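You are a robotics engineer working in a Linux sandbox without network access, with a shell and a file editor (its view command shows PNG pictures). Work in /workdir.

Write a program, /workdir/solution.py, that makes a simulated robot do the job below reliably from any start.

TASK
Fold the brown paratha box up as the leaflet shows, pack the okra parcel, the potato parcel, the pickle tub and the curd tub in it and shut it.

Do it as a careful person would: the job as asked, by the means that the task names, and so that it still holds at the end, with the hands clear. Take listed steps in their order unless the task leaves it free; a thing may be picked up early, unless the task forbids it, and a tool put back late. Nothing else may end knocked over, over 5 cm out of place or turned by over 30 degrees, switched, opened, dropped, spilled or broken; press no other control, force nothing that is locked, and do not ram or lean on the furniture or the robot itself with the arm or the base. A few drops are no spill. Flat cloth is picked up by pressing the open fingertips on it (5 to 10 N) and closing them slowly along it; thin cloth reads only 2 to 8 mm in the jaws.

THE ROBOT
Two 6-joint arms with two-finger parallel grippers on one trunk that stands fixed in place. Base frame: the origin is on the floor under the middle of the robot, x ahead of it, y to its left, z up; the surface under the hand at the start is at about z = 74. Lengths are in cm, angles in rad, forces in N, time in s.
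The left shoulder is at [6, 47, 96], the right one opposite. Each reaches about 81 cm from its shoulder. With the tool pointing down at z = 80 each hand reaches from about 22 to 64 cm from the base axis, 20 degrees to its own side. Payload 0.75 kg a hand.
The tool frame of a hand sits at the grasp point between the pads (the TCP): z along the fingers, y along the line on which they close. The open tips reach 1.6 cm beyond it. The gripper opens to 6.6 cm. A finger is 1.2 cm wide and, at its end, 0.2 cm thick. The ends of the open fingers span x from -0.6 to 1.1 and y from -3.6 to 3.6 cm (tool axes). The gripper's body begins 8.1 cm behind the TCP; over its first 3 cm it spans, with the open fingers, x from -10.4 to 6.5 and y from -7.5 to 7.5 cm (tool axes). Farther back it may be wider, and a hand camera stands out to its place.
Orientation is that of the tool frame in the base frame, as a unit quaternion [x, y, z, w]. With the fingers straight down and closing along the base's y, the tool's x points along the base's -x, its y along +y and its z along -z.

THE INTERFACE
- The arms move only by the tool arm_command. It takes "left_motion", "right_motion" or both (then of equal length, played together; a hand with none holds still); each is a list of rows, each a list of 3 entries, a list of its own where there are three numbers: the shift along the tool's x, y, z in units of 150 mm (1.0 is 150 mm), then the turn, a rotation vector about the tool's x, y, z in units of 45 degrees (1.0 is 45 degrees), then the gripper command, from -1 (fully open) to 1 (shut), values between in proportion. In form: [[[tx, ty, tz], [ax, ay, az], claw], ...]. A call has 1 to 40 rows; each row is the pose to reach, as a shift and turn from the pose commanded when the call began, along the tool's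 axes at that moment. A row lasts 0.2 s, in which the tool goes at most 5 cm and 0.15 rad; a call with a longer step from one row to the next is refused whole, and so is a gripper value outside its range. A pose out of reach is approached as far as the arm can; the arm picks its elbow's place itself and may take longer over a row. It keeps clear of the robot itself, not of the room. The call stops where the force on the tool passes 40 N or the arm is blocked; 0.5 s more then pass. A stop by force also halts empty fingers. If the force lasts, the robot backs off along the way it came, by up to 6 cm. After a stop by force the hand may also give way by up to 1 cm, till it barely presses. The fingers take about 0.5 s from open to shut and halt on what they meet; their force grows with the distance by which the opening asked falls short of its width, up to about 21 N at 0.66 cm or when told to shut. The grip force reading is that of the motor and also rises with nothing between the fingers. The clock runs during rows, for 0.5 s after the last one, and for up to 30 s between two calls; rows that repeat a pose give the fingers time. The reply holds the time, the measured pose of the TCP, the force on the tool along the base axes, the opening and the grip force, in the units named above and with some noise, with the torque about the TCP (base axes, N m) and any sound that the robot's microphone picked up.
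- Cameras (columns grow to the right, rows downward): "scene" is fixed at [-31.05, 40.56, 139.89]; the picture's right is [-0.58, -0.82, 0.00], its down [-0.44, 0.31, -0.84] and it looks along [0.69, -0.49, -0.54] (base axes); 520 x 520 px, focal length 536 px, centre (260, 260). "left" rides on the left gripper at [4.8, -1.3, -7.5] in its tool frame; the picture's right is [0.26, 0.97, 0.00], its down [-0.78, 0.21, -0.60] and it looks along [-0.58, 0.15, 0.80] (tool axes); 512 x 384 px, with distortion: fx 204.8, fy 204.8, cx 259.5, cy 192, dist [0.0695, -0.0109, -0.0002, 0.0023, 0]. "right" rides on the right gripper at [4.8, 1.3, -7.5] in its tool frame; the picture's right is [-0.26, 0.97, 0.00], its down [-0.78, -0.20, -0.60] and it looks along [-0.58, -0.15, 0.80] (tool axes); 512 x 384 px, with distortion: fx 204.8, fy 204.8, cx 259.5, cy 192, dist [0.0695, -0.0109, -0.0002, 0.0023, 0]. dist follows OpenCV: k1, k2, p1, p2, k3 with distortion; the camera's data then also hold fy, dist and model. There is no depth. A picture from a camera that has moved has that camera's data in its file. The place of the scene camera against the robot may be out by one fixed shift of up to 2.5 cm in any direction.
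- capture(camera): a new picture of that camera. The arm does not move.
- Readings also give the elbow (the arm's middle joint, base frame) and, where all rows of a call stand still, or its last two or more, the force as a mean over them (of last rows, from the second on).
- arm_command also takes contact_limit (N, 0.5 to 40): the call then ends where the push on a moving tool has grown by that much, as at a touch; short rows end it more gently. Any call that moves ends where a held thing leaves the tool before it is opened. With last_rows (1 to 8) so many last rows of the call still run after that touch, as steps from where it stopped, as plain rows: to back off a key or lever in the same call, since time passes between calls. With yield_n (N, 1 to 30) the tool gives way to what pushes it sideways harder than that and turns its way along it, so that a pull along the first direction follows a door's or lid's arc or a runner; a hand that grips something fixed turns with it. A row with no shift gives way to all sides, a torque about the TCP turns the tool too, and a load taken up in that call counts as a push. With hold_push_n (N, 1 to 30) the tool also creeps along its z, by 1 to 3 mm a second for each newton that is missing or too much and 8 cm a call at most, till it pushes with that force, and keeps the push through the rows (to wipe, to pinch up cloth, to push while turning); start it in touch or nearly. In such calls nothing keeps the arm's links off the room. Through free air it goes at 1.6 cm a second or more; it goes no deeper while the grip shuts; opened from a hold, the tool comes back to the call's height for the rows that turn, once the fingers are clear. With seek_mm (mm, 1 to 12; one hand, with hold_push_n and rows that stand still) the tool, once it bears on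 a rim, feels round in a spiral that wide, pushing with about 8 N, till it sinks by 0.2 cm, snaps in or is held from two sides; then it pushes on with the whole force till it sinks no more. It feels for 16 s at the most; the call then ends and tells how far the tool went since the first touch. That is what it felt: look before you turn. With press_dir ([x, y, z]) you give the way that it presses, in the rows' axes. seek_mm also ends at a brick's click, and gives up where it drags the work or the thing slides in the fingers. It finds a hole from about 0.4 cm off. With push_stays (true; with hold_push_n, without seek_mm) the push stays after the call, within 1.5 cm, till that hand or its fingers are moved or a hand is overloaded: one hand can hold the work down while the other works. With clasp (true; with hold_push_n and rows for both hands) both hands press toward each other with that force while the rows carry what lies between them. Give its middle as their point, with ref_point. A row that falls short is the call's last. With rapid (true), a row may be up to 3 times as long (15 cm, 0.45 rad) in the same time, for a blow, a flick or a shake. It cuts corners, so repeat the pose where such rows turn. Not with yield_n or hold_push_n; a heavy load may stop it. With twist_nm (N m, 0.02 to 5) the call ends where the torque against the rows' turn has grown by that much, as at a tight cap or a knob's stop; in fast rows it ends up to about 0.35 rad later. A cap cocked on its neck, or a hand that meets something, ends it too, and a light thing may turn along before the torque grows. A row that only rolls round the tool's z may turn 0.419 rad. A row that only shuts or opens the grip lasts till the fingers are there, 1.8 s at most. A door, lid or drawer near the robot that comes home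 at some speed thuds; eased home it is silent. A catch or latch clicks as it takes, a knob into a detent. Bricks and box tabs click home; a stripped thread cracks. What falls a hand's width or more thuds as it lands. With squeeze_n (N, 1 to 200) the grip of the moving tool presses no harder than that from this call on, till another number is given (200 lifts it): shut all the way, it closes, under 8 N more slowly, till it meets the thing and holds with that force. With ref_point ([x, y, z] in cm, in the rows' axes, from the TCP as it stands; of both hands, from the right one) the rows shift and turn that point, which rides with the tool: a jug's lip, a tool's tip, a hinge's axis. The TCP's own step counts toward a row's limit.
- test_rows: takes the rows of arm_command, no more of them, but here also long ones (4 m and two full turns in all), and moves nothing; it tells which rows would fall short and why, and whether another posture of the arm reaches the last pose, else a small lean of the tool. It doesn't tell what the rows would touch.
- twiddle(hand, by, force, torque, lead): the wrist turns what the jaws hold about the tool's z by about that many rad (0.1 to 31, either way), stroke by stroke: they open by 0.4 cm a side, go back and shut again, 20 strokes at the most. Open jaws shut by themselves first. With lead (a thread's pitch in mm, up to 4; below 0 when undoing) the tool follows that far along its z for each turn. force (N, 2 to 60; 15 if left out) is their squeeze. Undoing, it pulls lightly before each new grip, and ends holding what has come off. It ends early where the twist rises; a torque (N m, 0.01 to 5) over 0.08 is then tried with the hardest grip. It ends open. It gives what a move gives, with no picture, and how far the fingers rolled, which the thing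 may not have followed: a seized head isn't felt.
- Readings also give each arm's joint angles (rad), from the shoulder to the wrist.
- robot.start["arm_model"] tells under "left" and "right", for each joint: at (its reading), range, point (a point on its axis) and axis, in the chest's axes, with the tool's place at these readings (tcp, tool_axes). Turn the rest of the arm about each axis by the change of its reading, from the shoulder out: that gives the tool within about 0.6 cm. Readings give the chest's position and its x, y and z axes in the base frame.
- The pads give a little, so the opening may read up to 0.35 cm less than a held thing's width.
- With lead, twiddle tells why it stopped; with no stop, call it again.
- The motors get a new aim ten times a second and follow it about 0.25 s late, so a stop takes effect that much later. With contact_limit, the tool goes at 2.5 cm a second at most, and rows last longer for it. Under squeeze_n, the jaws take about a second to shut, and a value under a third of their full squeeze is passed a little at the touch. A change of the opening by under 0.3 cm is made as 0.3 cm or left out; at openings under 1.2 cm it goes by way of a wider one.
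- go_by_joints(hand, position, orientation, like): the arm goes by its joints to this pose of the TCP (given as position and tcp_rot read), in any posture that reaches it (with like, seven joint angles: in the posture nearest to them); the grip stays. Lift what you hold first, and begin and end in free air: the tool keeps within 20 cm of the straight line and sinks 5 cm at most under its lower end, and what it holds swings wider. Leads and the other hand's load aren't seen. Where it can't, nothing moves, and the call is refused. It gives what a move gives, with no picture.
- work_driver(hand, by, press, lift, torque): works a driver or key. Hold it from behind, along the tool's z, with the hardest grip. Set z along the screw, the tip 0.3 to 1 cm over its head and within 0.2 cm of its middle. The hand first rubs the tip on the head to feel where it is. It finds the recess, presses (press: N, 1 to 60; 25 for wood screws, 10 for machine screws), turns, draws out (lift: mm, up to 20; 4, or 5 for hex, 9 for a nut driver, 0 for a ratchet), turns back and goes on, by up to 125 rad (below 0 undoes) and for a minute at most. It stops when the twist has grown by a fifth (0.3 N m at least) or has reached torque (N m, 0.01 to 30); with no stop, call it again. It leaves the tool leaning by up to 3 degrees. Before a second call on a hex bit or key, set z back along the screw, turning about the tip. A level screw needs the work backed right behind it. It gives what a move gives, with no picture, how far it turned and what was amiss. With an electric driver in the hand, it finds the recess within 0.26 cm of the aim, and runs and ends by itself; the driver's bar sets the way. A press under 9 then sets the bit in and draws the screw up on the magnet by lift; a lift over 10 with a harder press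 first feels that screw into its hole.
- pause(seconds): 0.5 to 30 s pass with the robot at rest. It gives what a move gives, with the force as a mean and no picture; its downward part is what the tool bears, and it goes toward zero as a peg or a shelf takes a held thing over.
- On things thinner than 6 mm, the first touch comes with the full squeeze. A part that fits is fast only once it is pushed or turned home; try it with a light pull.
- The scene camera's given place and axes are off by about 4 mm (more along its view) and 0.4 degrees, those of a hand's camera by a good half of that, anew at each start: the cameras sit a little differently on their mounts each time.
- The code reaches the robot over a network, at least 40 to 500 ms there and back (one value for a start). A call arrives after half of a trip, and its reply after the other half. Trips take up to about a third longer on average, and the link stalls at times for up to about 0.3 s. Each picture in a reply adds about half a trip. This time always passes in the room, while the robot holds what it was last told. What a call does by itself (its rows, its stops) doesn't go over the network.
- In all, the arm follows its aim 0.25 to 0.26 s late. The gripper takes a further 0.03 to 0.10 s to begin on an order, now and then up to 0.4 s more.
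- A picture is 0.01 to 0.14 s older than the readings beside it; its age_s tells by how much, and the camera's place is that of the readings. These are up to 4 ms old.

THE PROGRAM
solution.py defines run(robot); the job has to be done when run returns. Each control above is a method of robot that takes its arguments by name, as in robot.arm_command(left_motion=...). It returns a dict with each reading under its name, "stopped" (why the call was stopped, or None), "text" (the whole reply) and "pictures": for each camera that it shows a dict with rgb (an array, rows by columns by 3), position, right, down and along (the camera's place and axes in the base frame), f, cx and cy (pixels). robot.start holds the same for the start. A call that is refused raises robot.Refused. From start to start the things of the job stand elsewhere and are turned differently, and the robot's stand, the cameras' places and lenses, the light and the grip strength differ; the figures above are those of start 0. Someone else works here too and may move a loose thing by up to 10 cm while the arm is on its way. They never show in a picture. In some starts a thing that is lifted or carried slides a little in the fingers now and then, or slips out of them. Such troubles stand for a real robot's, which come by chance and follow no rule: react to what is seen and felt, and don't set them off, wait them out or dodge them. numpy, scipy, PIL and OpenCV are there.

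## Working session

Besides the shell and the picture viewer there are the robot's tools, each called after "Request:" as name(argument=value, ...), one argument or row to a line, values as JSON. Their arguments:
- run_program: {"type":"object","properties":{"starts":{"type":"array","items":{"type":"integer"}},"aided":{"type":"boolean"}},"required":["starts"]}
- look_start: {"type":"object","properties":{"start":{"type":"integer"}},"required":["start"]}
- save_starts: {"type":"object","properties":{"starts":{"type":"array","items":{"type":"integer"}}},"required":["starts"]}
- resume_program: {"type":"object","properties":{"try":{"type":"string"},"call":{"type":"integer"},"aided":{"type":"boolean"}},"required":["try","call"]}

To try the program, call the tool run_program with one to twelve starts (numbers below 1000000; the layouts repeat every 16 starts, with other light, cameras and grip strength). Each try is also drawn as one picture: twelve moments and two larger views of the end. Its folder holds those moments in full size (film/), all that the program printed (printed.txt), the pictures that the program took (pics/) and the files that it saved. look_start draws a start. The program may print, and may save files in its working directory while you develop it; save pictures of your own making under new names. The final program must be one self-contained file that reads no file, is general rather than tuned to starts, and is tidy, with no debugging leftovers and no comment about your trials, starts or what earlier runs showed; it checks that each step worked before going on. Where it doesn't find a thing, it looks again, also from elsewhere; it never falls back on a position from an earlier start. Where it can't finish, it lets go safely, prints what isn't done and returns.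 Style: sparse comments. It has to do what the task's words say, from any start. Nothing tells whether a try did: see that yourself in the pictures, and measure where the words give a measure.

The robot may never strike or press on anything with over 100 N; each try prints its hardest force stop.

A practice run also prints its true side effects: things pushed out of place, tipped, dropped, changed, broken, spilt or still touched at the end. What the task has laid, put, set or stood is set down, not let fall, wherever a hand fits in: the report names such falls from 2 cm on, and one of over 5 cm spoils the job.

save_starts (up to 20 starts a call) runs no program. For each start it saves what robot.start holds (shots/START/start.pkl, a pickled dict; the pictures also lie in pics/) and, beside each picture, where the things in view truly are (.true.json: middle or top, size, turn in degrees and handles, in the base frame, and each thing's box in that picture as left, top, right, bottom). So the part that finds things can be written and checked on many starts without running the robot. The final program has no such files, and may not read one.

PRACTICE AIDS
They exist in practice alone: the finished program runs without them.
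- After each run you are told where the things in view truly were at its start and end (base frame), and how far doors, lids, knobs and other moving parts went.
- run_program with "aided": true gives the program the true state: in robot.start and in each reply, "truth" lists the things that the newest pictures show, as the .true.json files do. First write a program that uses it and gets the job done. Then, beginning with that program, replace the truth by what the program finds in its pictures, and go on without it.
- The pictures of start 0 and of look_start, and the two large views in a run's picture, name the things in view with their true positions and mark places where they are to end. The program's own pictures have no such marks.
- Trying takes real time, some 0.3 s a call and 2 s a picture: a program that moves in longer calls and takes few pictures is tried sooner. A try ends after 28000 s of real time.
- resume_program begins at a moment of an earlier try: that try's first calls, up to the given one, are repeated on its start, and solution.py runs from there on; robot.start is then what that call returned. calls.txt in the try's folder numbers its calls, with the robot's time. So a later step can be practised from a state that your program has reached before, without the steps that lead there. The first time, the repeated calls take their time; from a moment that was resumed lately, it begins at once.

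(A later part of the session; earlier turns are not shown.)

```bash
cd /workdir/src; cat shop.py; sed -n 330,405p works.py
```

```text
class Balked(Exception):
    """A hand was stopped on its way."""


class Crease:
    """Hand poses at a crease of the box; `out` points along the flat flap. One fingertip is inside, one outside."""

    def __init__(self, card, point, out, side, skew=0):
        self.point, self.out, self.side, self.skew = card.at(*point), card.towards(*out), side, skew

    def offset(self, finger, gap):
        return vec(0.4 - np.clip(self.skew / 20, -0.5, 0.5), -finger * self.side * gap / 2, 1.55)

    def pose(self, finger, along, height, lean, gap, ask=None):
        """The inner (-1) or outer (1) fingertip, or their middle (0), at this place."""
        upright = axes(-UP, -self.side * self.out) @ rot_y(math.radians(self.skew))
        R = rot(np.cross(self.out, UP) * math.radians(lean)) @ upright
        return self.point + along * self.out + height * UP - R @ self.offset(finger, gap), R, gap if ask is None else ask

    def between(self, outer, inner, less=0.0):
        span = np.subtract(outer, inner)
        gap = np.linalg.norm(span)
        return self.pose(1, *outer, math.degrees(math.atan2(span[1], span[0])), gap, max(0.01, gap - less))


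class Work:
    """A step on the box, with the hand poses and box shapes that it needs. The first pose is the one to look from."""

    hand, side, tries = "right", 1, 4
    options, shapes, unsure = [(0,)], [{}], {}

    def __init__(self, shop):
        self.shop, self.rig, self.card = shop, shop.rig, shop.card
        self.handicap = dict.fromkeys(self.options, 0.0)
        self.trim = np.zeros(3)

    def cost(self, option):
        return self.handicap[option] + abs(option[0]) / 25

    def liking(self, places):
        return 0.0

    def setback(self):
        return 0.3

    def check(self, option):
        self.shop.look_from(*self.shop.aside(self, option))
        self.shop.hover(self, option)
        return self.done()

    def go(self, *ways, hand=None, **options):
        if not self.rig.go(hand or self.hand, *ways, **options):
            raise Balked

    def move(self, *ways, hand=None, **options):
        if not self.rig.move(hand or self.hand, *ways, **options):
            raise Balked

    def tip(self, k, finger, hand=None):
        p, R = self.rig.pose(hand or self.hand)
        d = p + R @ k.offset(finger, self.rig.gap(hand or self.hand)) - k.point
        return d @ k.out, d[2]

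    def bear(self, k, ways, want, gain=0.0, step=1.0, turn=0.06, **options):
        """Follows waypoints while the inner fingertip presses; the push is trimmed towards the wanted force."""
        rig = self.rig
        done = rig.move(self.hand, *ways, step=step, turn=turn, push=want + self.trim, at=k.offset(-1, rig.gap(self.hand)), **options)
        if done:
            self.trim = self.trim + gain * np.clip(want + rig.force(self.hand), -8, 8)
        return done


class Drag(Work):
    """Slides the box by a raised side."""

    options = list(itertools.product((0, 15, -15), (0, 5, -5), (1, -1)))
    GRIP, PLACES = 1.5, np.mgrid[24:53:1.0, -44:-3:1.5, -0.7:0.71:0.07].reshape(3, -1).T

    def cost(self, option):
        skew, along, side = option
        if self.card["left side" if side > 0 else "right side"] < 55:
            return np.inf
        return super().cost(option) + abs(along) / 10 + (side < 0) / 2

    def places(self):
        return self.PLACES

    @staticmethod
    def crease(card, skew, along, side):
        return Crease(card, (9.6 * side, along), (side, 0), side, skew)

    def poses(self, card, *option):
        k = self.crease(card, *option)
        return [("right", *k.pose(0, 0, height, 0, 0)[:2]) for height in (14, self.GRIP)]

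    def along(self, places, option):
        return [self.poses(self.card.posed(place), *option)[1] for place in places]

    def do(self, place, *option):
        ways = [pose[1:] for pose in self.along(np.linspace(self.card.place, place, 5), option)]
        self.slide(self.crease(self.card, *option), ways)
        self.card.state[[0, 1, 5]] = place
        self.move((ways[-1][0] + 7 * UP, ways[-1][1]))

    def slide(self, k, ways):
        name = "left side" if k.side > 0 else "right side"
        middle = 2.6 * math.cos(math.radians(self.card[name]))
        self.shop.touched({name: (50, 100)})
        self.go(k.pose(0, middle, 7.5, 0, 5), k.pose(0, middle, self.GRIP, 0, 5), squeeze_n=200)
        self.move(k.pose(0, 0, self.GRIP, 0, 0.3, 0), step=0.4)
        self.rig.grip(self.hand, 0)
        self.go(*ways[1:], step=2.0, turn=0.06)
        self.rig.grip(self.hand, 5)


class Shove(Drag):
    """Slides the box without turning it, with the fingertips pressed on its floor."""

    options, GRIP = list(itertools.product((0, 15, -15), (-7, -2))), 0.17

    def cost(self, option):
        return Work.cost(self, option) + (option[1] + 7) / 5 + 0.8

    def places(self):
        return np.unique(self.PLACES * (1, 1, 0), axis=0) + (0, 0, self.card.heading)

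    @staticmethod
    def crease(card, skew, along):
        return Crease(card, (0, along), (1, 0), 1, skew)

    def slide(self, k, ways):
        self.shop.touched()
        self.go(k.pose(0, 0, 7.5, 0, 0.4), k.pose(0, 0, 1, 0, 0.4), within=0.3)
        self.move(*ways[:1] * 3, *ways[1:], step=1.0, push=-8 * UP)
        p, R = ways[-1]
        self.move((p + (p - self.rig.pose(self.hand)[0]) * (1, 1, 0), R), step=1.0, push=-8 * UP)
        self.move((self.rig.pose(self.hand)[0] + UP, R))


class Shop:
    """Brings the box to where a step can be done, looks at it, and has the step done until it shows."""

    def __init__(self, rig, eyes, room):
        self.rig, self.eyes, self.card, self.room = rig, eyes, eyes.card, room
        self.unsure, self.views, self.seen_from = {}, [], None

    @property
    def over(self):
        """A height at which the hands pass over the box."""
        return max(self.card.rim()[:, 2].max() + 5.5, TABLE + 11)

    def reach(self, poses, places):
        """By about how many cm the hands can pass through these poses, shifted and turned by each of the places."""
        turn, shift = rot_z(places[:, 2]), places * (1, 1, 0)
        slack, spins = np.full(len(places), 2.0), {hand: np.zeros(len(places)) for hand in HANDS}
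        for hand, p, R in poses:
            live, arm = slack > -2, self.rig.arms[hand]
            p, R = turn[live] @ p + shift[live], turn[live] @ R
            spin = arm.joints_for(p, R)[0][:, 5]
            wound, spins[hand][live] = np.abs(spin - spins[hand][live]) > math.pi, spin
            slack[live] = np.minimum(slack[live], np.where(wound, -5, self.room.hand_slack(arm, p, R)))
        return slack

    def slack(self, work, option, places):
        return self.reach(work.poses(self.card.posed(np.zeros(3)), *option), places)

    def room_for(self, shapes, places):
        rims = np.vstack([self.card.posed(np.zeros(3), shape).rim()[::2] for shape in shapes])
        return self.room.box_slack(rims @ rot_z(places[:, 2]).swapaxes(1, 2) + (places * (1, 1, 0))[:, None])

    def rate(self, work, places):
        """The best option for each place, with its slack and its merit."""
        slack = np.array([self.slack(work, option, places) for option in work.options])
        merit = np.minimum(slack, 0.7 + 0.4 * (slack - 0.7)) + 3 * np.minimum(slack - 0.2, 0)
        merit -= np.array([work.cost(option) for option in work.options])[:, None]
        best, each = merit.argmax(0), np.arange(len(places))
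        return best, slack[best, each], merit[best, each]

    @staticmethod
    def comfort(room):
        return 3 * np.minimum(room - 0.5, 0) + 0.4 * np.minimum(room, 4)

    def plan(self, work):
        """How and where to slide the box for a step; None if it is best left where it is."""
        here = self.card.place[None]
        (_, (slack,), (merit,)), room = self.rate(work, here), self.room_for(work.shapes, here)[0]
        merit += work.liking(here)
        if slack > 0 and room > 0.8 and merit > -1.2:
            return None
        for drag in Drag(self), Shove(self):
            start = np.array([self.slack(drag, option, here)[0] - 10 * np.isinf(drag.cost(option)) for option in drag.options])
            if start.max() > -1:
                break
        else:
            return None
        drag.options = [option for option, slack in zip(drag.options, start) if slack >= min(start.max(), 0.3)]
        places = drag.places()
        rooms = self.room_for([{}] + work.shapes, places)
        places, rooms = places[rooms > -1], rooms[rooms > -1]
        _, _, merits = self.rate(work, places)
        holds, _, holding = self.rate(drag, places)
        merits += work.liking(places) + self.comfort(rooms) + np.minimum(holding, 0)
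        merits -= np.linalg.norm((places - here) * (1, 1, 20), axis=1) / 40
        least = min(self.room_for([{}], here)[0], 0) - 0.3
        for k in np.argsort(-merits)[:1500]:
            if merits[k] < merit + self.comfort(room) + 0.4:
                break
            way, hold = np.linspace(here[0], places[k], 9), drag.options[holds[k]]
            if self.room_for([{}], way[1:]).min() > least:
                if self.reach(drag.along(way, hold), np.zeros((1, 3))) > min(start.max(), 0) - 0.3:
                    return drag, places[k], hold
        return None

    def vantage(self, hand, target, wish):
        """The pose nearest to a wished place from which a hand's camera faces the target."""
        ps = wish + np.mgrid[-12:13:3, -12:13:3, 0:1].reshape(3, -1).T
        options = [(p, self.eyes.facing(p, target, roll), roll) for p in ps for roll in range(-90, 91, 30)]
        p, R, roll = (np.array(column) for column in zip(*options))
        slack = np.minimum(self.room.hand_slack(self.rig.arms[hand], p, R), 10 * (-0.55 - R[:, 2, 2]))
        best = (20 * np.minimum(slack - 1, 0) - np.linalg.norm(p - wish, axis=1) - np.abs(roll) / 20).argmax()
        return p[best], R[best]

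    def fly(self, hand, p, R, gap=FULL_GAP):
        if not self.rig.fly(hand, p, R, gap, self.over):
            raise Balked

    def touched(self, hinges=()):
        self.unsure.update(hinges)
        self.views = []

    def track(self, hand):
        """Updates the box from a new picture and the last ones since it was touched; tells how well it fits."""
        card, was = self.card, self.card.state.copy()
        unsure = {name: span for name, span in self.unsure.items() if name not in card.locked}
        self.views = self.views[-2:] + [self.eyes.view(hand)]
        share = card.track(self.views, unsure)
        if share < 0.7 and len(self.views) > 1:
            card.state, self.views = was, self.views[-1:]
            share = card.track(self.views, unsure)
        self.seen_from = self.rig.goal(hand)
        return share

    def watch(self, hand):
        """Updates the box from a hand's camera; looks from elsewhere if it is not plainly where it was thought to be."""
        card, was = self.card, self.card.state.copy()
        share = self.track(hand)
        if share < 0.7 or np.abs((card.state - was)[[0, 1, 5]] * (1, 1, 8)).max() > 3:
            sign = 1 if hand == "left" else -1
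            for aside in ((-6, 10 * sign), (4, 14 * sign), (-8, 0), None):
                if aside is None:
                    raise Trouble("the box was lost from sight")
                if share < 0.55:
                    card.state = was.copy()
                wish = vec(*(card.centre[:2] + aside), max(self.over + 4, TABLE + 24))
                self.fly(hand, *self.vantage(hand, card.at(0, -3), wish))
                share = self.track(hand)
                if share >= 0.55:
                    break
        if len(self.views) > 1:
            self.unsure = {}

    @staticmethod
    def near(one, other):
        return np.linalg.norm(one[0] - other[0]) < 4 and np.linalg.norm(rotvec(one[1].T @ other[1])) < 0.35

    def look_from(self, hand, p, R):
        """Looks at the box from about this pose, unless the hand has just done so; tells if it had."""
        self.rig.park(partner(hand), self.over)
        self.rig.pin(partner(hand))
        if not self.near((p, R), self.rig.goal(hand)):
            self.fly(hand, p, R)
        self.rig.pin(hand)
        if self.views and self.near(self.seen_from, self.rig.goal(hand)):
            return True
        self.watch(hand)
        return False

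    def aside(self, work, option):
        """The pose from which a step is watched, swung to one side, where the angles of the flaps show better."""
        hand, p, R = work.poses(self.card, *option)[0]
        for angle in (36, -36, 26, -26, 16):
            turn = rot(R[:, 0] * math.radians(angle * work.side))
            pose = vec(*p[:2], TABLE) + turn[:, 2] / turn[2, 2] * (max(p[2], self.over + 1) - TABLE), turn @ R
            if self.room.hand_slack(self.rig.arms[hand], *pose) > 0.2:
                return (hand, *pose)
        return hand, p, R

    def hover(self, work, option):
        """Has the hand wait over its work, and look at the box from there."""
        for _ in range(3):
            if self.look_from(*work.poses(self.card, *option)[0]):
                return
        self.fly(*work.poses(self.card, *option)[0])

    def approach(self, work):
        for attempt in range(4):
            plan = self.plan(work) if attempt < 3 else None
            if plan:
                drag, place, hold = plan
                self.hover(drag, hold)
                drag.do(place, *hold)
            option = work.options[self.rate(work, self.card.place[None])[0][0]]
            before = self.slack(work, option, self.card.place[None])[0]
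            if before > -1.5:
                self.hover(work, option)
                if self.slack(work, option, self.card.place[None])[0] > min(before, 0.3) - 0.6:
                    return option
        raise Trouble("there is no place for the box at which the hands reach to " + work.title)

    def withdraw(self, wider=FULL_GAP):
        """Lets go and lifts both hands off the box."""
        self.touched()
        for hand in HANDS:
            p, R = self.rig.pose(hand)
            if p[2] < self.over - 1:
                p = p + 0.8 * UP
                self.rig.move(hand, (p, R), (p, R), *[(p, R, min(self.rig.gap(hand) + wider, FULL_GAP))] * 3)
                back = p - 4 * R[:, 2]
                self.rig.move(hand, (back, R), (vec(*back[:2], max(self.over, back[2])), R), step=2)

    def carry_out(self, work):
        for _ in range(work.tries):
            try:
                option = self.approach(work)
                self.touched(work.unsure)
                work.do(*option)
                self.touched()
                if work.check(option):
                    return
                work.handicap[option] += work.setback()
            except Balked:
                self.withdraw()
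        raise Trouble("could not " + work.title)
        self.move(low, above, hand="left")


class BackEars(Held):
    """Overbends the back ears, so that they rest out of the back wall's way."""

    title = "set the back ears square"
    options = list(itertools.product((-25, -12, -35), (-12, 0, 12), (25, 12, 0)))
    unsure = {"left back ear": (50, 111), "right back ear": (50, 111)}

    def cost(self, option):
        return super().cost(option) + abs(option[1] + 12) / 60 + abs(option[2] - 25) / 60

    @staticmethod
    def pushing(card, sign, skew, angle, height=3.7, clear=0.0):
        normal = polar(-angle)
        x, y = 3.2 * polar(-angle - 90) + normal * (0.1 + clear + vec(0.6, 0.45))
        return Crease(card, (sign * (9.6 + x), y - 9.7), (0, -1), 1, skew).pose(0, 0, height, 0, 0)

    def reaching(self, card, *skews):
        return [self.pushing(card, sign, skew, angle) for sign, skew in zip((1, -1), skews) for angle in (70, 166)]

    def done(self):
        return min(self.card[name] for name in self.unsure) > 81

    def work(self, *skews):
        for sign, skew, name in zip((1, -1), skews, self.unsure):
            first = min(self.card[name], 70)
            self.go(*(self.pushing(self.card, sign, skew, first, height, 1) for height in (9, 3.7)))
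            self.move(*(self.pushing(self.card, sign, skew, angle) for angle in (80, 95, 110, 125, 140, 155, 166)), step=0.6)
            self.card[name] = 90
            self.move(*(self.pushing(self.card, sign, skew, *way) for way in ((130,), (90,), (80, 3.7, 0.5), (80, 9, 0.5))), step=1.5)


class BackWall(Held):
    """Takes the lid by its flap and swings it over the box, which creases the back wall."""

    title, tries = "raise the back wall", 2
    options = list(itertools.product((-25, -12, -35), (0, 12, -12)))
    shapes = [{"back wall": 10}, {"back wall": 90}]
    unsure = {"back wall": (0, 60), "lid": (-30, 30), "lid flap": (40, 100)}

    def cost(self, option):
        return super().cost(option) + abs(option[1]) / 25

    @staticmethod
    def swung(card, skew, angle, gap=0, up=0.0, pull=-0.15):
        flap = (24.5 + pull) * polar(angle) + (2.4 + up) * polar(min(angle + 63, 135))
        return Crease(card, (0, -9.95), (0, -1), 1, skew).pose(0, *flap, min(angle - 27, 45), gap)

    def reaching(self, card, skew):
        return [self.swung(card, skew, angle) for angle in range(0, 104, 17)]

    def done(self):
        return lid_end(self.card)[1] > 2.2

    def work(self, skew):
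        card = self.card
        first = math.degrees(math.atan2(*lid_end(card)[::-1]))
        self.shop.fly("right", *self.swung(card, skew, first, 3, 9, 0))
        self.go(self.swung(card, skew, first, 3, 0, 0), step=2)
        self.rig.grip("right", 0, squeeze_n=200)
        self.move(*(self.swung(card, skew, angle) for angle in np.linspace(first, 103, 21)))
        self.move(*(self.swung(card, skew, angle) for angle in range(95, 29, -5)))
        self.rig.grip("right", 3)
        card["back wall"], card["lid"] = 20, -2
        self.move(self.swung(card, skew, 30, 3, 6))


def on_lid(wall, lid, distance, off=0.0):
    """A place on the lid's outside, as seen along the back wall's lower crease."""
    return 5.28 * polar(wall) + distance * polar(wall + lid) + off * polar(wall + lid - 90) + (0, 0.1)


def lid_end(card):
    return on_lid(card["back wall"], card["lid"], 19.22)
```

```bash
cd /workdir/src; cat kin.py; sed -n '/def take/,/def bend/p' ../src_068/works.py; cat f11.py; cat f10.py; cat go.sh mk.sh
```

```text
import collections
import copy
import itertools
import math
import re

import cv2
import numpy as np
from scipy.ndimage import distance_transform_edt, map_coordinates, maximum_filter
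from scipy.optimize import least_squares
from scipy.spatial.transform import Rotation

cv2.setNumThreads(1)

HANDS = ("left", "right")
UP = np.array([0.0, 0.0, 1.0])
TABLE = 74.0
TRUNK = 17.4
FULL_GAP = 6.6


def partner(hand):
    return HANDS[hand == "left"]


def vec(*v):
    return np.array(v, float)


def unit(v):
    v = np.asarray(v, float)
    return v / np.linalg.norm(v)


def rot(v):
    return cv2.Rodrigues(np.asarray(v, float).reshape(3, 1))[0]


def rotvec(R):
    return Rotation.from_matrix(R).as_rotvec()


def rot_about(k, a):
    i, j = (k + 1) % 3, (k + 2) % 3
    R, c, s = np.zeros(np.shape(a) + (3, 3)), np.cos(a), np.sin(a)
    R[..., i, i], R[..., j, j], R[..., j, i], R[..., i, j], R[..., k, k] = c, c, s, -s, 1
    return R


def rot_y(a):
    return rot_about(1, a)


def rot_z(a):
    return rot_about(2, a)


def polar(degrees):
    return vec(math.cos(math.radians(degrees)), math.sin(math.radians(degrees)))


def wrap(a):
    return (a + math.pi) % (2 * math.pi) - math.pi


def axes(z, y):
    """Tool orientation with the fingers along z, closing as nearly as possible along y."""
    z = unit(z)
    y = unit(np.asarray(y, float) - z * np.dot(y, z))
    return np.column_stack([np.cross(y, z), y, z])


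DOWN = axes(-UP, (0, 1, 0))


class Arm:
    """Kinematics of one arm; `error` holds joint offsets, base turn and shift, camera turn and shift."""

    USED = [0, 1, 3, 4, 5, 6]
    STIFFNESS = np.array([7000.0, 24000.0, 20000.0, 12000.0, 16000.0, 3000.0])
    BODY = np.array([(x, y, z) for x, y in ((-10.4, 0), (6.5, 0), (2.5, 7.5), (2.5, -7.5), (-2.5, 7.5), (-2.5, -7.5))
                     for z in (-8.1, -12)])

    def __init__(self, hand, start):
        model = start["arm_model"][hand]
        points = np.array(model["point"])
        self.sign = -1.0 if hand == "left" else 1.0
        self.shoulder = points[1] + np.round(start["chest position"], 1)
        self.upper = np.linalg.norm(points[3] - points[1])
        self.fore = np.linalg.norm(points[5] - points[3])
        self.hand = np.linalg.norm(np.array(model["tcp"]) - points[5])
        elbow = points[3] - points[1]
        heading = self.sign * model["at"][0]
        reach = elbow[0] * math.cos(heading) + elbow[1] * math.sin(heading)
        self.crank = math.atan2(reach, elbow[2]) - model["at"][1]
        self.range = np.array(model["range"])[self.USED]
        self.error = np.zeros(18)

    def forward(self, q):
        turn = rot_z(self.sign * q[0])
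        elbow = self.shoulder + turn @ rot_y(q[1] + self.crank)[:, 2] * self.upper
        fore = turn @ rot_y(q[1] + q[2])
        R = fore @ rot_z(self.sign * q[3]) @ rot_y(q[4]) @ rot_z(self.sign * q[5])
        return elbow + fore[:, 2] * self.fore + R[:, 2] * self.hand, R

    def inverse(self, p, R, near=None):
        """Joint angles with the elbow up, and the reach that is left over."""
        d = p - R[..., 2] * self.hand - self.shoulder
        heading, slope = np.arctan2(d[..., 1], d[..., 0]), np.arctan2(np.hypot(d[..., 0], d[..., 1]), d[..., 2])
        spare = self.upper + self.fore - np.linalg.norm(d, axis=-1)
        far = self.upper + self.fore - np.maximum(spare, 0.15)
        inner = [np.arccos(np.clip((a * a + far * far - b * b) / (2 * a * far), -1, 1))
                 for a, b in ((self.upper, self.fore), (self.fore, self.upper))]
        lift, fore = slope - inner[0] - self.crank, slope + inner[1]
        W = (rot_z(heading) @ rot_y(fore)).swapaxes(-1, -2) @ R
        roll, spin = np.arctan2(W[..., 1, 2], W[..., 0, 2]), np.arctan2(W[..., 2, 1], -W[..., 2, 0])
        bend = np.arccos(np.clip(W[..., 2, 2], -1, 1))
        q = np.stack([self.sign * heading, lift, fore - lift, self.sign * roll, bend, self.sign * spin], -1)
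        if near is not None:
            flipped = np.r_[q[:3], q[3] + math.pi, -bend, q[5] + math.pi]
            q = min((near + wrap(o - near) for o in (q, flipped)), key=lambda o: np.abs(o - near).sum())
        return q, spare

    def give(self, q, force, at):
        """How far the soft joints must be driven past q to push with this force at a point of the tool."""
        p, R = self.forward(q)
        moved = [self.forward(q + d) for d in 1e-5 * np.eye(6)]
        return np.array([force @ (p1 - p + (R1 - R) @ at) for p1, R1 in moved]) / 1e-5 / self.STIFFNESS

    def droop(self, q):
        """How far the joints must be driven past q to bear the weight of the arm, and to overcome their friction."""
        fore = rot_y(q[1] + q[2])
        hand = fore @ rot_z(self.sign * q[3]) @ rot_y(q[4]) * self.hand
        out = vec(self.upper * math.sin(q[1] + self.crank), self.fore * fore[0, 2], hand[0, 2])
        weight = vec(0, -out @ (0.24, 0.5, 0.15), -out @ (0, 0.18, 0.15), 0, 0.27 * hand[2, 0], 0)
        return weight / 1e3, vec(3.2, max(0.72 * abs(weight[1]) - 1.8, 5), 6.2, 2.8, 2.8, 2.3) / 1e3

    def true_pose(self, q, error=None):
        e = self.error if error is None else error
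        p, R = self.forward(q + e[:6])
        base = rot(e[6:9])
        return self.shoulder + base @ (p - self.shoulder) + e[9:12], base @ R

    def joints_for(self, p, R, near=None):
        e = self.error
        base = rot(e[6:9])
        q, spare = self.inverse(self.shoulder + (p - e[9:12] - self.shoulder) @ base, base.T @ R,
                                None if near is None else near + e[:6])
        return q - e[:6], spare

    def off_trunk(self, p, R):
        return p[..., 0] + (R[..., 0, :] @ self.BODY.T).min(-1) - TRUNK - 0.8

    def slack(self, p, R):
        """By about how many cm a pose is clear of the limits of the arm; takes arrays of poses too."""
        q, spare = self.joints_for(p, R)
        limits = 14 * np.minimum(q - self.range[:, 0], self.range[:, 1] - q).min(-1) - 0.2
        wrist = 12 * np.minimum(q[..., 4] - 0.3, 2.0 - np.abs(q[..., 3]))
        return np.minimum.reduce([spare - 0.3, limits, wrist, self.off_trunk(p, R)])

    def corrected(self, q, p, R, error=None):
        """The true place of a frame on the gripper that reads as (p, R) at joint angles q."""
        p0, R0 = self.forward(q)
        p1, R1 = self.true_pose(q, error)
        return p1 + R1 @ R0.T @ (p - p0), R1 @ R0.T @ R

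    def camera(self, q, p, R, error=None):
        e = self.error if error is None else error
        p, R = self.corrected(q, p, R, e)
        return p + R @ e[15:18], R @ rot(e[12:15])
    def take(self, k, rest):
        """Sets the fingers astride the flap; tells how far inside the one stands and how deep the other has the edge."""
        rig, hand = self.rig, self.hand
        (out, depth), (overhang, rim) = flap_edge(self.width, rest), self.load()
        end = flap_edge(self.width, self.peak)
        gap = min(FULL_GAP, out + max(3.2, 0.5 - end[0] - end[1] * math.tan(math.radians(self.LEAN))))
        lean = -2.2 if depth < 0.9 else 0
        if depth + rim < 1.5:
            self.go(k.pose(1, out + 0.3, depth + 2.5, lean, gap), k.pose(1, out + 0.3, 0.45, lean, gap), within=0.08, squeeze_n=200)
            inside = gap - out - 0.3
        else:
            far = max(out, 0.1) + overhang
            self.go(k.pose(1, far + 0.9, depth + rim + 2.5, lean, gap), k.pose(1, far + 0.9, 0.8, lean, gap), squeeze_n=200)
            self.go(k.pose(1, far - 0.2, 0.6, lean, gap), step=0.45)
            k.point = k.point + (self.tip(k, 1)[0] - far - 0.05) * k.out
            inside = rig.gap(hand) - far
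        self.trim = np.zeros(3)
        for force in (4, 12):
            self.bear(k, [k.pose(-1, -inside, 0.17, lean, rig.gap(hand), gap)] * 2, -force * UP)
        if lean < 0:
            lowest = self.tip(k, 1)[1]
            while lean < 1.5 and self.tip(k, 1)[1] < lowest + 0.012:
                lowest, lean = min(lowest, self.tip(k, 1)[1]), lean + 0.25
                self.bear(k, [k.pose(-1, -inside, 0.17, lean, rig.gap(hand), gap)], -16 * UP)
        if depth < 1.5:
            self.bear(k, [k.pose(-1, -inside, 0.17, lean, inside + out, inside + out - 0.6)] * 3, -18 * UP, squeeze_n=self.FIRST[1])
            k.point = k.point + (self.tip(k, 1)[0] - out + 0.05) * k.out
            if lean < 2 and not rest and self.FIRST[2]:
                self.bear(k, [k.pose(-1, -inside, 0.17, lean - self.FIRST[2], inside + out, inside + out - 0.6)] * 2, -18 * UP)
        if self.tip(k, -1)[1] > 0.9:
            raise Balked
        return -self.tip(k, -1)[0], depth - self.tip(k, 1)[1]

    def bend(self, k, rest, inside, depth):
import sys,re,glob,collections,numpy as np
num=lambda s:np.array([float(v) for v in re.findall(r"-?\d+\.?\d*(?:e-?\d+)?",s)])
R=[]
for run in sys.argv[1].split(","):
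  for d in sorted(glob.glob("/workdir/runs/%03d_start*/log.txt"%int(run))):
    L=open(d).read().split("\n"); ck=0
    for i,l in enumerate(L):
        m=re.match(r"TAKE (\d+) (.*) rest 0 inside (\S+) depth (\S+) skew (\S+)(.*)",l)
        if m and m[2]!="front wall":
            sh="".join(w[0] for w in m[2].split())
            ang=lambda l:float((re.findall(r" %s=(-?\d+)(?: |$)"%sh,l)+["0"])[0])
            peak=0
            for j in range(i+1,len(L)):
                if L[j][:1].isdigit(): peak=max(peak,ang(L[j]))
                if re.match("SEE|BALK|TAKE|CK",L[j]): break
            P=lambda l:re.search(r"err \[(.*?)\] \[(.*?)\] F \[(.*?)\] gap (\S+) (\S+)",l)
            g,g0=P(L[i-1]),P(L[i-2])
            if not(g and g0): continue
            k=0
            while re.match(r"\d+ t\S+ \w 1 ",L[i-2-k]): k+=1
            R.append(dict(run=int(run),st=d.split("start")[1].split("/")[0],call=m[1],sh=sh,inside=float(m[3]),skew=abs(float(m[5])),sq=float(g[5]),closed=float(g0[4])-float(g[4]),k=k,ok=peak>20,r0=ang(L[i-1]),N=num(g[3])[2],first=m[6]))
def tab(title,key,rows):
    c=collections.defaultdict(list)
    for r in rows: c[key(r)].append(r["ok"])
    print(title,"  ".join("%s: %d/%d"%(k,sum(v),len(v)) for k,v in sorted(c.items())))
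if __name__=="__main__":
  for run in sorted({r["run"] for r in R}):
    rows=[r for r in R if r["run"]==run]; print("RUN",run)
    tab("contact",lambda r:r["sq"]>2.5,rows)
    rows=[r for r in rows if r["sq"]>2.5]
    tab(" flap",lambda r:r["sh"],rows); tab(" inside",lambda r:round(r["inside"]/.3)*3/10,rows); tab(" closed",lambda r:round(r["closed"]/.2)*2/10,rows)
    tab(" skew",lambda r:r["skew"],rows); tab(" steps",lambda r:min(r["k"],7),rows); tab(" r0",lambda r:min(r["r0"],3),rows); tab(" sq",lambda r:int(r["sq"]/2)*2,rows); tab(" N",lambda r:int(r["N"]/4)*4,rows)
    if run>68: tab(" first",lambda r:r["first"],rows)
import sys,re,glob,collections
for run in sys.argv[1].split(","):
  c=collections.defaultdict(list)
  for d in sorted(glob.glob("/workdir/runs/%03d_start*/log.txt"%int(run))):
    L=open(d).read().split("\n"); ck=0
    for i,l in enumerate(L):
        m=re.match(r"TAKE (\d+) (.*) rest 0 inside (\S+) depth (\S+) skew (\S+)",l)
        if m:
            sh="".join(w[0] for w in m[2].split())
            ang=lambda l:float((re.findall(r" %s=(-?\d+)(?: |$)"%sh,l)+["0"])[0])
            last=0
            for j in range(i+1,len(L)):
                if L[j][:1].isdigit(): last=ang(L[j])
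                if re.match("SEE|BALK|TAKE|CK",L[j]): break
            c[sh].append(last>7)
  print(run,{k:"%d/%d"%(sum(v),len(v)) for k,v in sorted(c.items())})
#!/bin/bash
# go.sh [last step] [resume glob]
cd /workdir/src
printf 'def run(robot):\n    drive(robot, %s, "%s")\n' "${1:-99}" "$2" > /tmp/runner.py
./mk.sh $(ls kin.py rig.py see.py eyes.py room.py shop.py works.py items.py pack.py job.py -U 2>/dev/null) dbg.py /tmp/runner.py
#!/bin/bash
cd /workdir/src; cat "$@" > ../solution.py; python3 -m py_compile ../solution.py
```

```bash
cd /workdir/src; cat lg.py; ls ../runs | awk -F_ '{print $1}' | sort | uniq -c | tail -12; python3 f11.py 65,66,67,68,69,70,72 2>&1 | cut -c1-220
```

```text
#!/usr/bin/env python3
"""lg.py run start from to [angles regex]: compact call log in the box frame"""
import sys,re,glob,math,numpy as np
d=glob.glob("/workdir/runs/%03d_start%s"%(int(sys.argv[1]),sys.argv[2]))[0]
a,b=int(sys.argv[3]),int(sys.argv[4]); keep=sys.argv[5].split(",") if len(sys.argv)>5 else None
num=lambda s:np.array([float(v) for v in re.findall(r"-?\d+\.?\d*(?:e-?\d+)?",s)])
for l in open(d+"/log.txt"):
    l=re.sub(r"  +"," ",l.strip())
    m=re.match(r"(\d+) t([\d.]+) (\w) (\d+) at \[(.*?)\] err \[(.*?)\] \[(.*?)\] F \[(.*?)\] gap (\S+) (\S+) ?(.*?)(?:\| \[(.*?)\] (\S+) (.*))?$",l)
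    if m:
        n=int(m[1])
        if not a<=n<=b: continue
        c=num(m[12]) if m[12] else np.array([0,0,74]); h=math.radians(float(m[13] or 0)); B=np.array([[math.cos(h),math.sin(h),0],[-math.sin(h),math.cos(h),0],[0,0,1]])
        p=B@(num(m[5])-(c[0],c[1],74)); e=B@num(m[6]); F=B@num(m[8])
        ang=" ".join(w for w in (m[14] or "").split() if keep is None or w.split("=")[0] in keep or "=" not in w)
        ex=re.sub(r"stopped in row (\d+) \(.*?\): the (held|force|push|\w+).*",r"STOP\1:\2",m[11])
        f=lambda v,k:",".join("%.*f"%(k,x) for x in v)
        print(n,m[3]+m[4],f(p,1),"e"+f(e,1),"F"+f(F,0),"g%s/%.0f"%(m[9],float(m[10])),ex[:40],"|",f(c[:2],1),m[13],ang)
    else:
        m=re.match(r"[A-Z]+ (\d+)",l)
        if m and a<=int(m[1])<=b: print(l[:150])
      1 060
      1 061
      1 062
      8 063
      1 064
     12 065
      6 066
      1 067
     12 068
      1 069
      6 071
     12 072
RUN 65
contact False: 0/5  True: 56/116
 flap iw: 10/20  lf: 8/15  llw: 10/20  ls: 11/16  rlw: 6/18  rs: 11/27
 inside 0.6: 1/7  0.9: 13/33  1.2: 18/24  1.5: 10/24  1.8: 13/24  2.1: 1/4
 closed 0.0: 6/10  0.2: 23/36  0.4: 19/41  0.6: 8/28  0.8: 0/1
 skew 0.0: 38/77  10.0: 11/28  20.0: 7/11
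 steps 1: 8/12  2: 18/41  3: 16/37  4: 14/24  5: 0/2
 r0 -6.0: 0/1  -5.0: 0/2  -4.0: 0/3  -3.0: 0/4  0.0: 39/87  1.0: 7/9  2.0: 2/2  3: 8/8
 sq 2: 0/1  4: 3/8  6: 20/44  8: 30/60  10: 3/3
 N 4: 1/3  8: 9/23  12: 25/43  16: 15/32  20: 5/12  24: 1/2  28: 0/1
RUN 68
contact False: 0/91  True: 41/106
 flap iw: 10/13  lf: 7/25  llw: 4/14  ls: 7/18  rlw: 5/18  rs: 8/18
 inside 0.3: 1/1  0.6: 7/14  0.9: 13/23  1.2: 5/25  1.5: 10/33  1.8: 5/10
 closed 0.0: 6/24  0.2: 14/29  0.4: 12/23  0.6: 7/21  0.8: 2/8  1.0: 0/1
 skew 0.0: 27/67  10.0: 12/30  20.0: 2/9
 steps 0: 13/39  1: 5/5  2: 6/16  3: 8/15  4: 6/18  5: 1/9  6: 2/3  7: 0/1
 r0 0.0: 25/86  1.0: 4/7  2.0: 1/1  3: 11/12
 sq 2: 2/26  4: 14/26  6: 14/28  8: 6/16  10: 5/9  12: 0/1
 N 0: 1/5  4: 5/11  8: 5/18  12: 12/24  16: 7/25  20: 6/12  24: 2/3  28: 1/5  32: 1/2  36: 1/1
RUN 72
contact False: 0/153  True: 51/148
 flap iw: 12/17  lf: 9/18  llw: 11/17  ls: 8/18  rlw: 5/38  rs: 6/40
 inside 0.9: 5/29  1.2: 21/44  1.5: 9/35  1.8: 8/27  2.1: 8/13
 closed 0.0: 24/35  0.2: 13/51  0.4: 12/53  0.6: 2/9
 skew 0.0: 29/86  10.0: 16/47  20.0: 6/15
 steps 1: 10/26  2: 8/43  3: 20/49  4: 9/18  5: 3/9  6: 1/3
 r0 0.0: 28/110  1.0: 3/11  2.0: 5/9  3: 15/18
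 sq 2: 9/35  4: 14/48  6: 18/46  8: 10/17  10: 0/2
 N 8: 14/24  12: 22/49  16: 9/34  20: 6/25  24: 0/14  28: 0/1  32: 0/1
 first  first 4.5 0.004: 10/33   first 4.5 0.012: 10/35   first 6.5 0.004: 20/47   first 6.5 0.012: 11/33
```

```bash
cd /workdir/src; python3 -c "import mujoco" ; pip list 2>/dev/null | head -40; nproc; cat ../start0/pics/000_scene.true.json 2>/dev/null | head -c 600; ls ../ | head -30
```

```text
2
__pycache__
dev
pics
runs
shots
solution.py
src
src_065
src_068
src_069
src_072
start0
v
```

```bash
cd /workdir/src; ls ../runs | grep -E "^0(65|68|72)" | tr '\n' ' '; echo; grep -n "^TAKE\|^BEND" ../runs/068_start*/log.txt | grep "rest 0" | grep "right side" | cut -c9-120 | head -50
```

```text
065_start0 065_start10 065_start11 065_start13 065_start2 065_start3 065_start4 065_start5 065_start6 065_start7 065_start8 065_start9 068_start1 068_start12 068_start14 068_start15 068_start16 068_start18 068_start19 068_start20 068_start21 068_start22 068_start23 068_start9 072_start24 072_start26 072_start28 072_start29 072_start30 072_start31 072_start32 072_start34 072_start35 072_start36 072_start37 072_start38 
068_start1/log.txt:130:TAKE 131 right side rest 0 inside 0.9 depth 0.06 skew 10 first 0.14 6 0.8
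068_start14/log.txt:157:TAKE 156 right side rest 0 inside 0.4 depth 0.15 skew 0 first 0.07 9 0.8
068_start14/log.txt:174:TAKE 171 right side rest 0 inside 0.6 depth 0.14 skew 0 first 0.07 9 0.8
068_start15/log.txt:181:TAKE 176 right side rest 0 inside 0.5 depth 0.22 skew 0 first 0.07 13 0.8
068_start15/log.txt:198:TAKE 191 right side rest 0 inside 0.9 depth 0.20 skew 0 first 0.14 6 0
068_start16/log.txt:172:TAKE 170 right side rest 0 inside 1.1 depth 0.26 skew 0 first 0.07 13 0
068_start18/log.txt:157:TAKE 154 right side rest 0 inside 0.6 depth 0.13 skew 0 first 0.14 9 0.8
068_start18/log.txt:172:TAKE 167 right side rest 0 inside 0.6 depth 0.12 skew 0 first 0.07 9 0.8
068_start18/log.txt:191:TAKE 184 right side rest 0 inside 0.8 depth 0.14 skew 0 first 0.14 6 0.8
068_start19/log.txt:133:TAKE 134 right side rest 0 inside 0.8 depth 0.17 skew 0 first 0.14 13 0
068_start19/log.txt:154:TAKE 152 right side rest 0 inside 0.9 depth 0.20 skew 0 first 0.07 13 0.8
068_start20/log.txt:112:TAKE 116 right side rest 0 inside 0.4 depth 0.19 skew 0 first 0.14 6 0.8
068_start20/log.txt:127:TAKE 129 right side rest 0 inside 1.0 depth 0.16 skew 0 first 0.14 13 0
068_start20/log.txt:144:TAKE 143 right side rest 0 inside 0.5 depth 0.20 skew 0 first 0.14 13 0.8
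068_start20/log.txt:163:TAKE 160 right side rest 0 inside 0.5 depth 0.21 skew -10 first 0.14 13 0.8
068_start20/log.txt:179:TAKE 174 right side rest 0 inside 0.5 depth 0.22 skew 0 first 0.07 9 0.8
068_start20/log.txt:197:TAKE 190 right side rest 0 inside 1.0 depth 0.13 skew 10 first 0.14 13 0
068_start20/log.txt:215:TAKE 205 right side rest 0 inside 0.4 depth 0.20 skew 0 first 0.07 6 0.8
068_start20/log.txt:235:TAKE 223 right side rest 0 inside 1.0 depth 0.14 skew 0 first 0.07 9 0
068_start21/log.txt:38:TAKE 51 right side rest 0 inside 1.0 depth 0.16 skew 0 first 0.07 9 0
068_start22/log.txt:42:TAKE 55 right side rest 0 inside 1.0 depth 0.30 skew 0 first 0.14 9 0.8
068_start22/log.txt:60:TAKE 70 right side rest 0 inside 0.7 depth 0.31 skew 0 first 0.07 13 0.8
068_start23/log.txt:148:TAKE 147 right side rest 0 inside 1.0 depth 0.14 skew 0 first 0.07 6 0.8
068_start23/log.txt:167:TAKE 163 right side rest 0 inside 0.7 depth 0.13 skew 0 first 0.14 13 0
068_start9/log.txt:196:TAKE 190 right side rest 0 inside 0.7 depth 0.25 skew 0 first 0.14 6 0
068_start9/log.txt:217:TAKE 208 right side rest 0 inside 0.5 depth 0.10 skew 0 first 0.14 6 0.8
068_start9/log.txt:245:TAKE 234 right side rest 0 inside 0.8 depth 0.29 skew 10 first 0.07 6 0.8
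```

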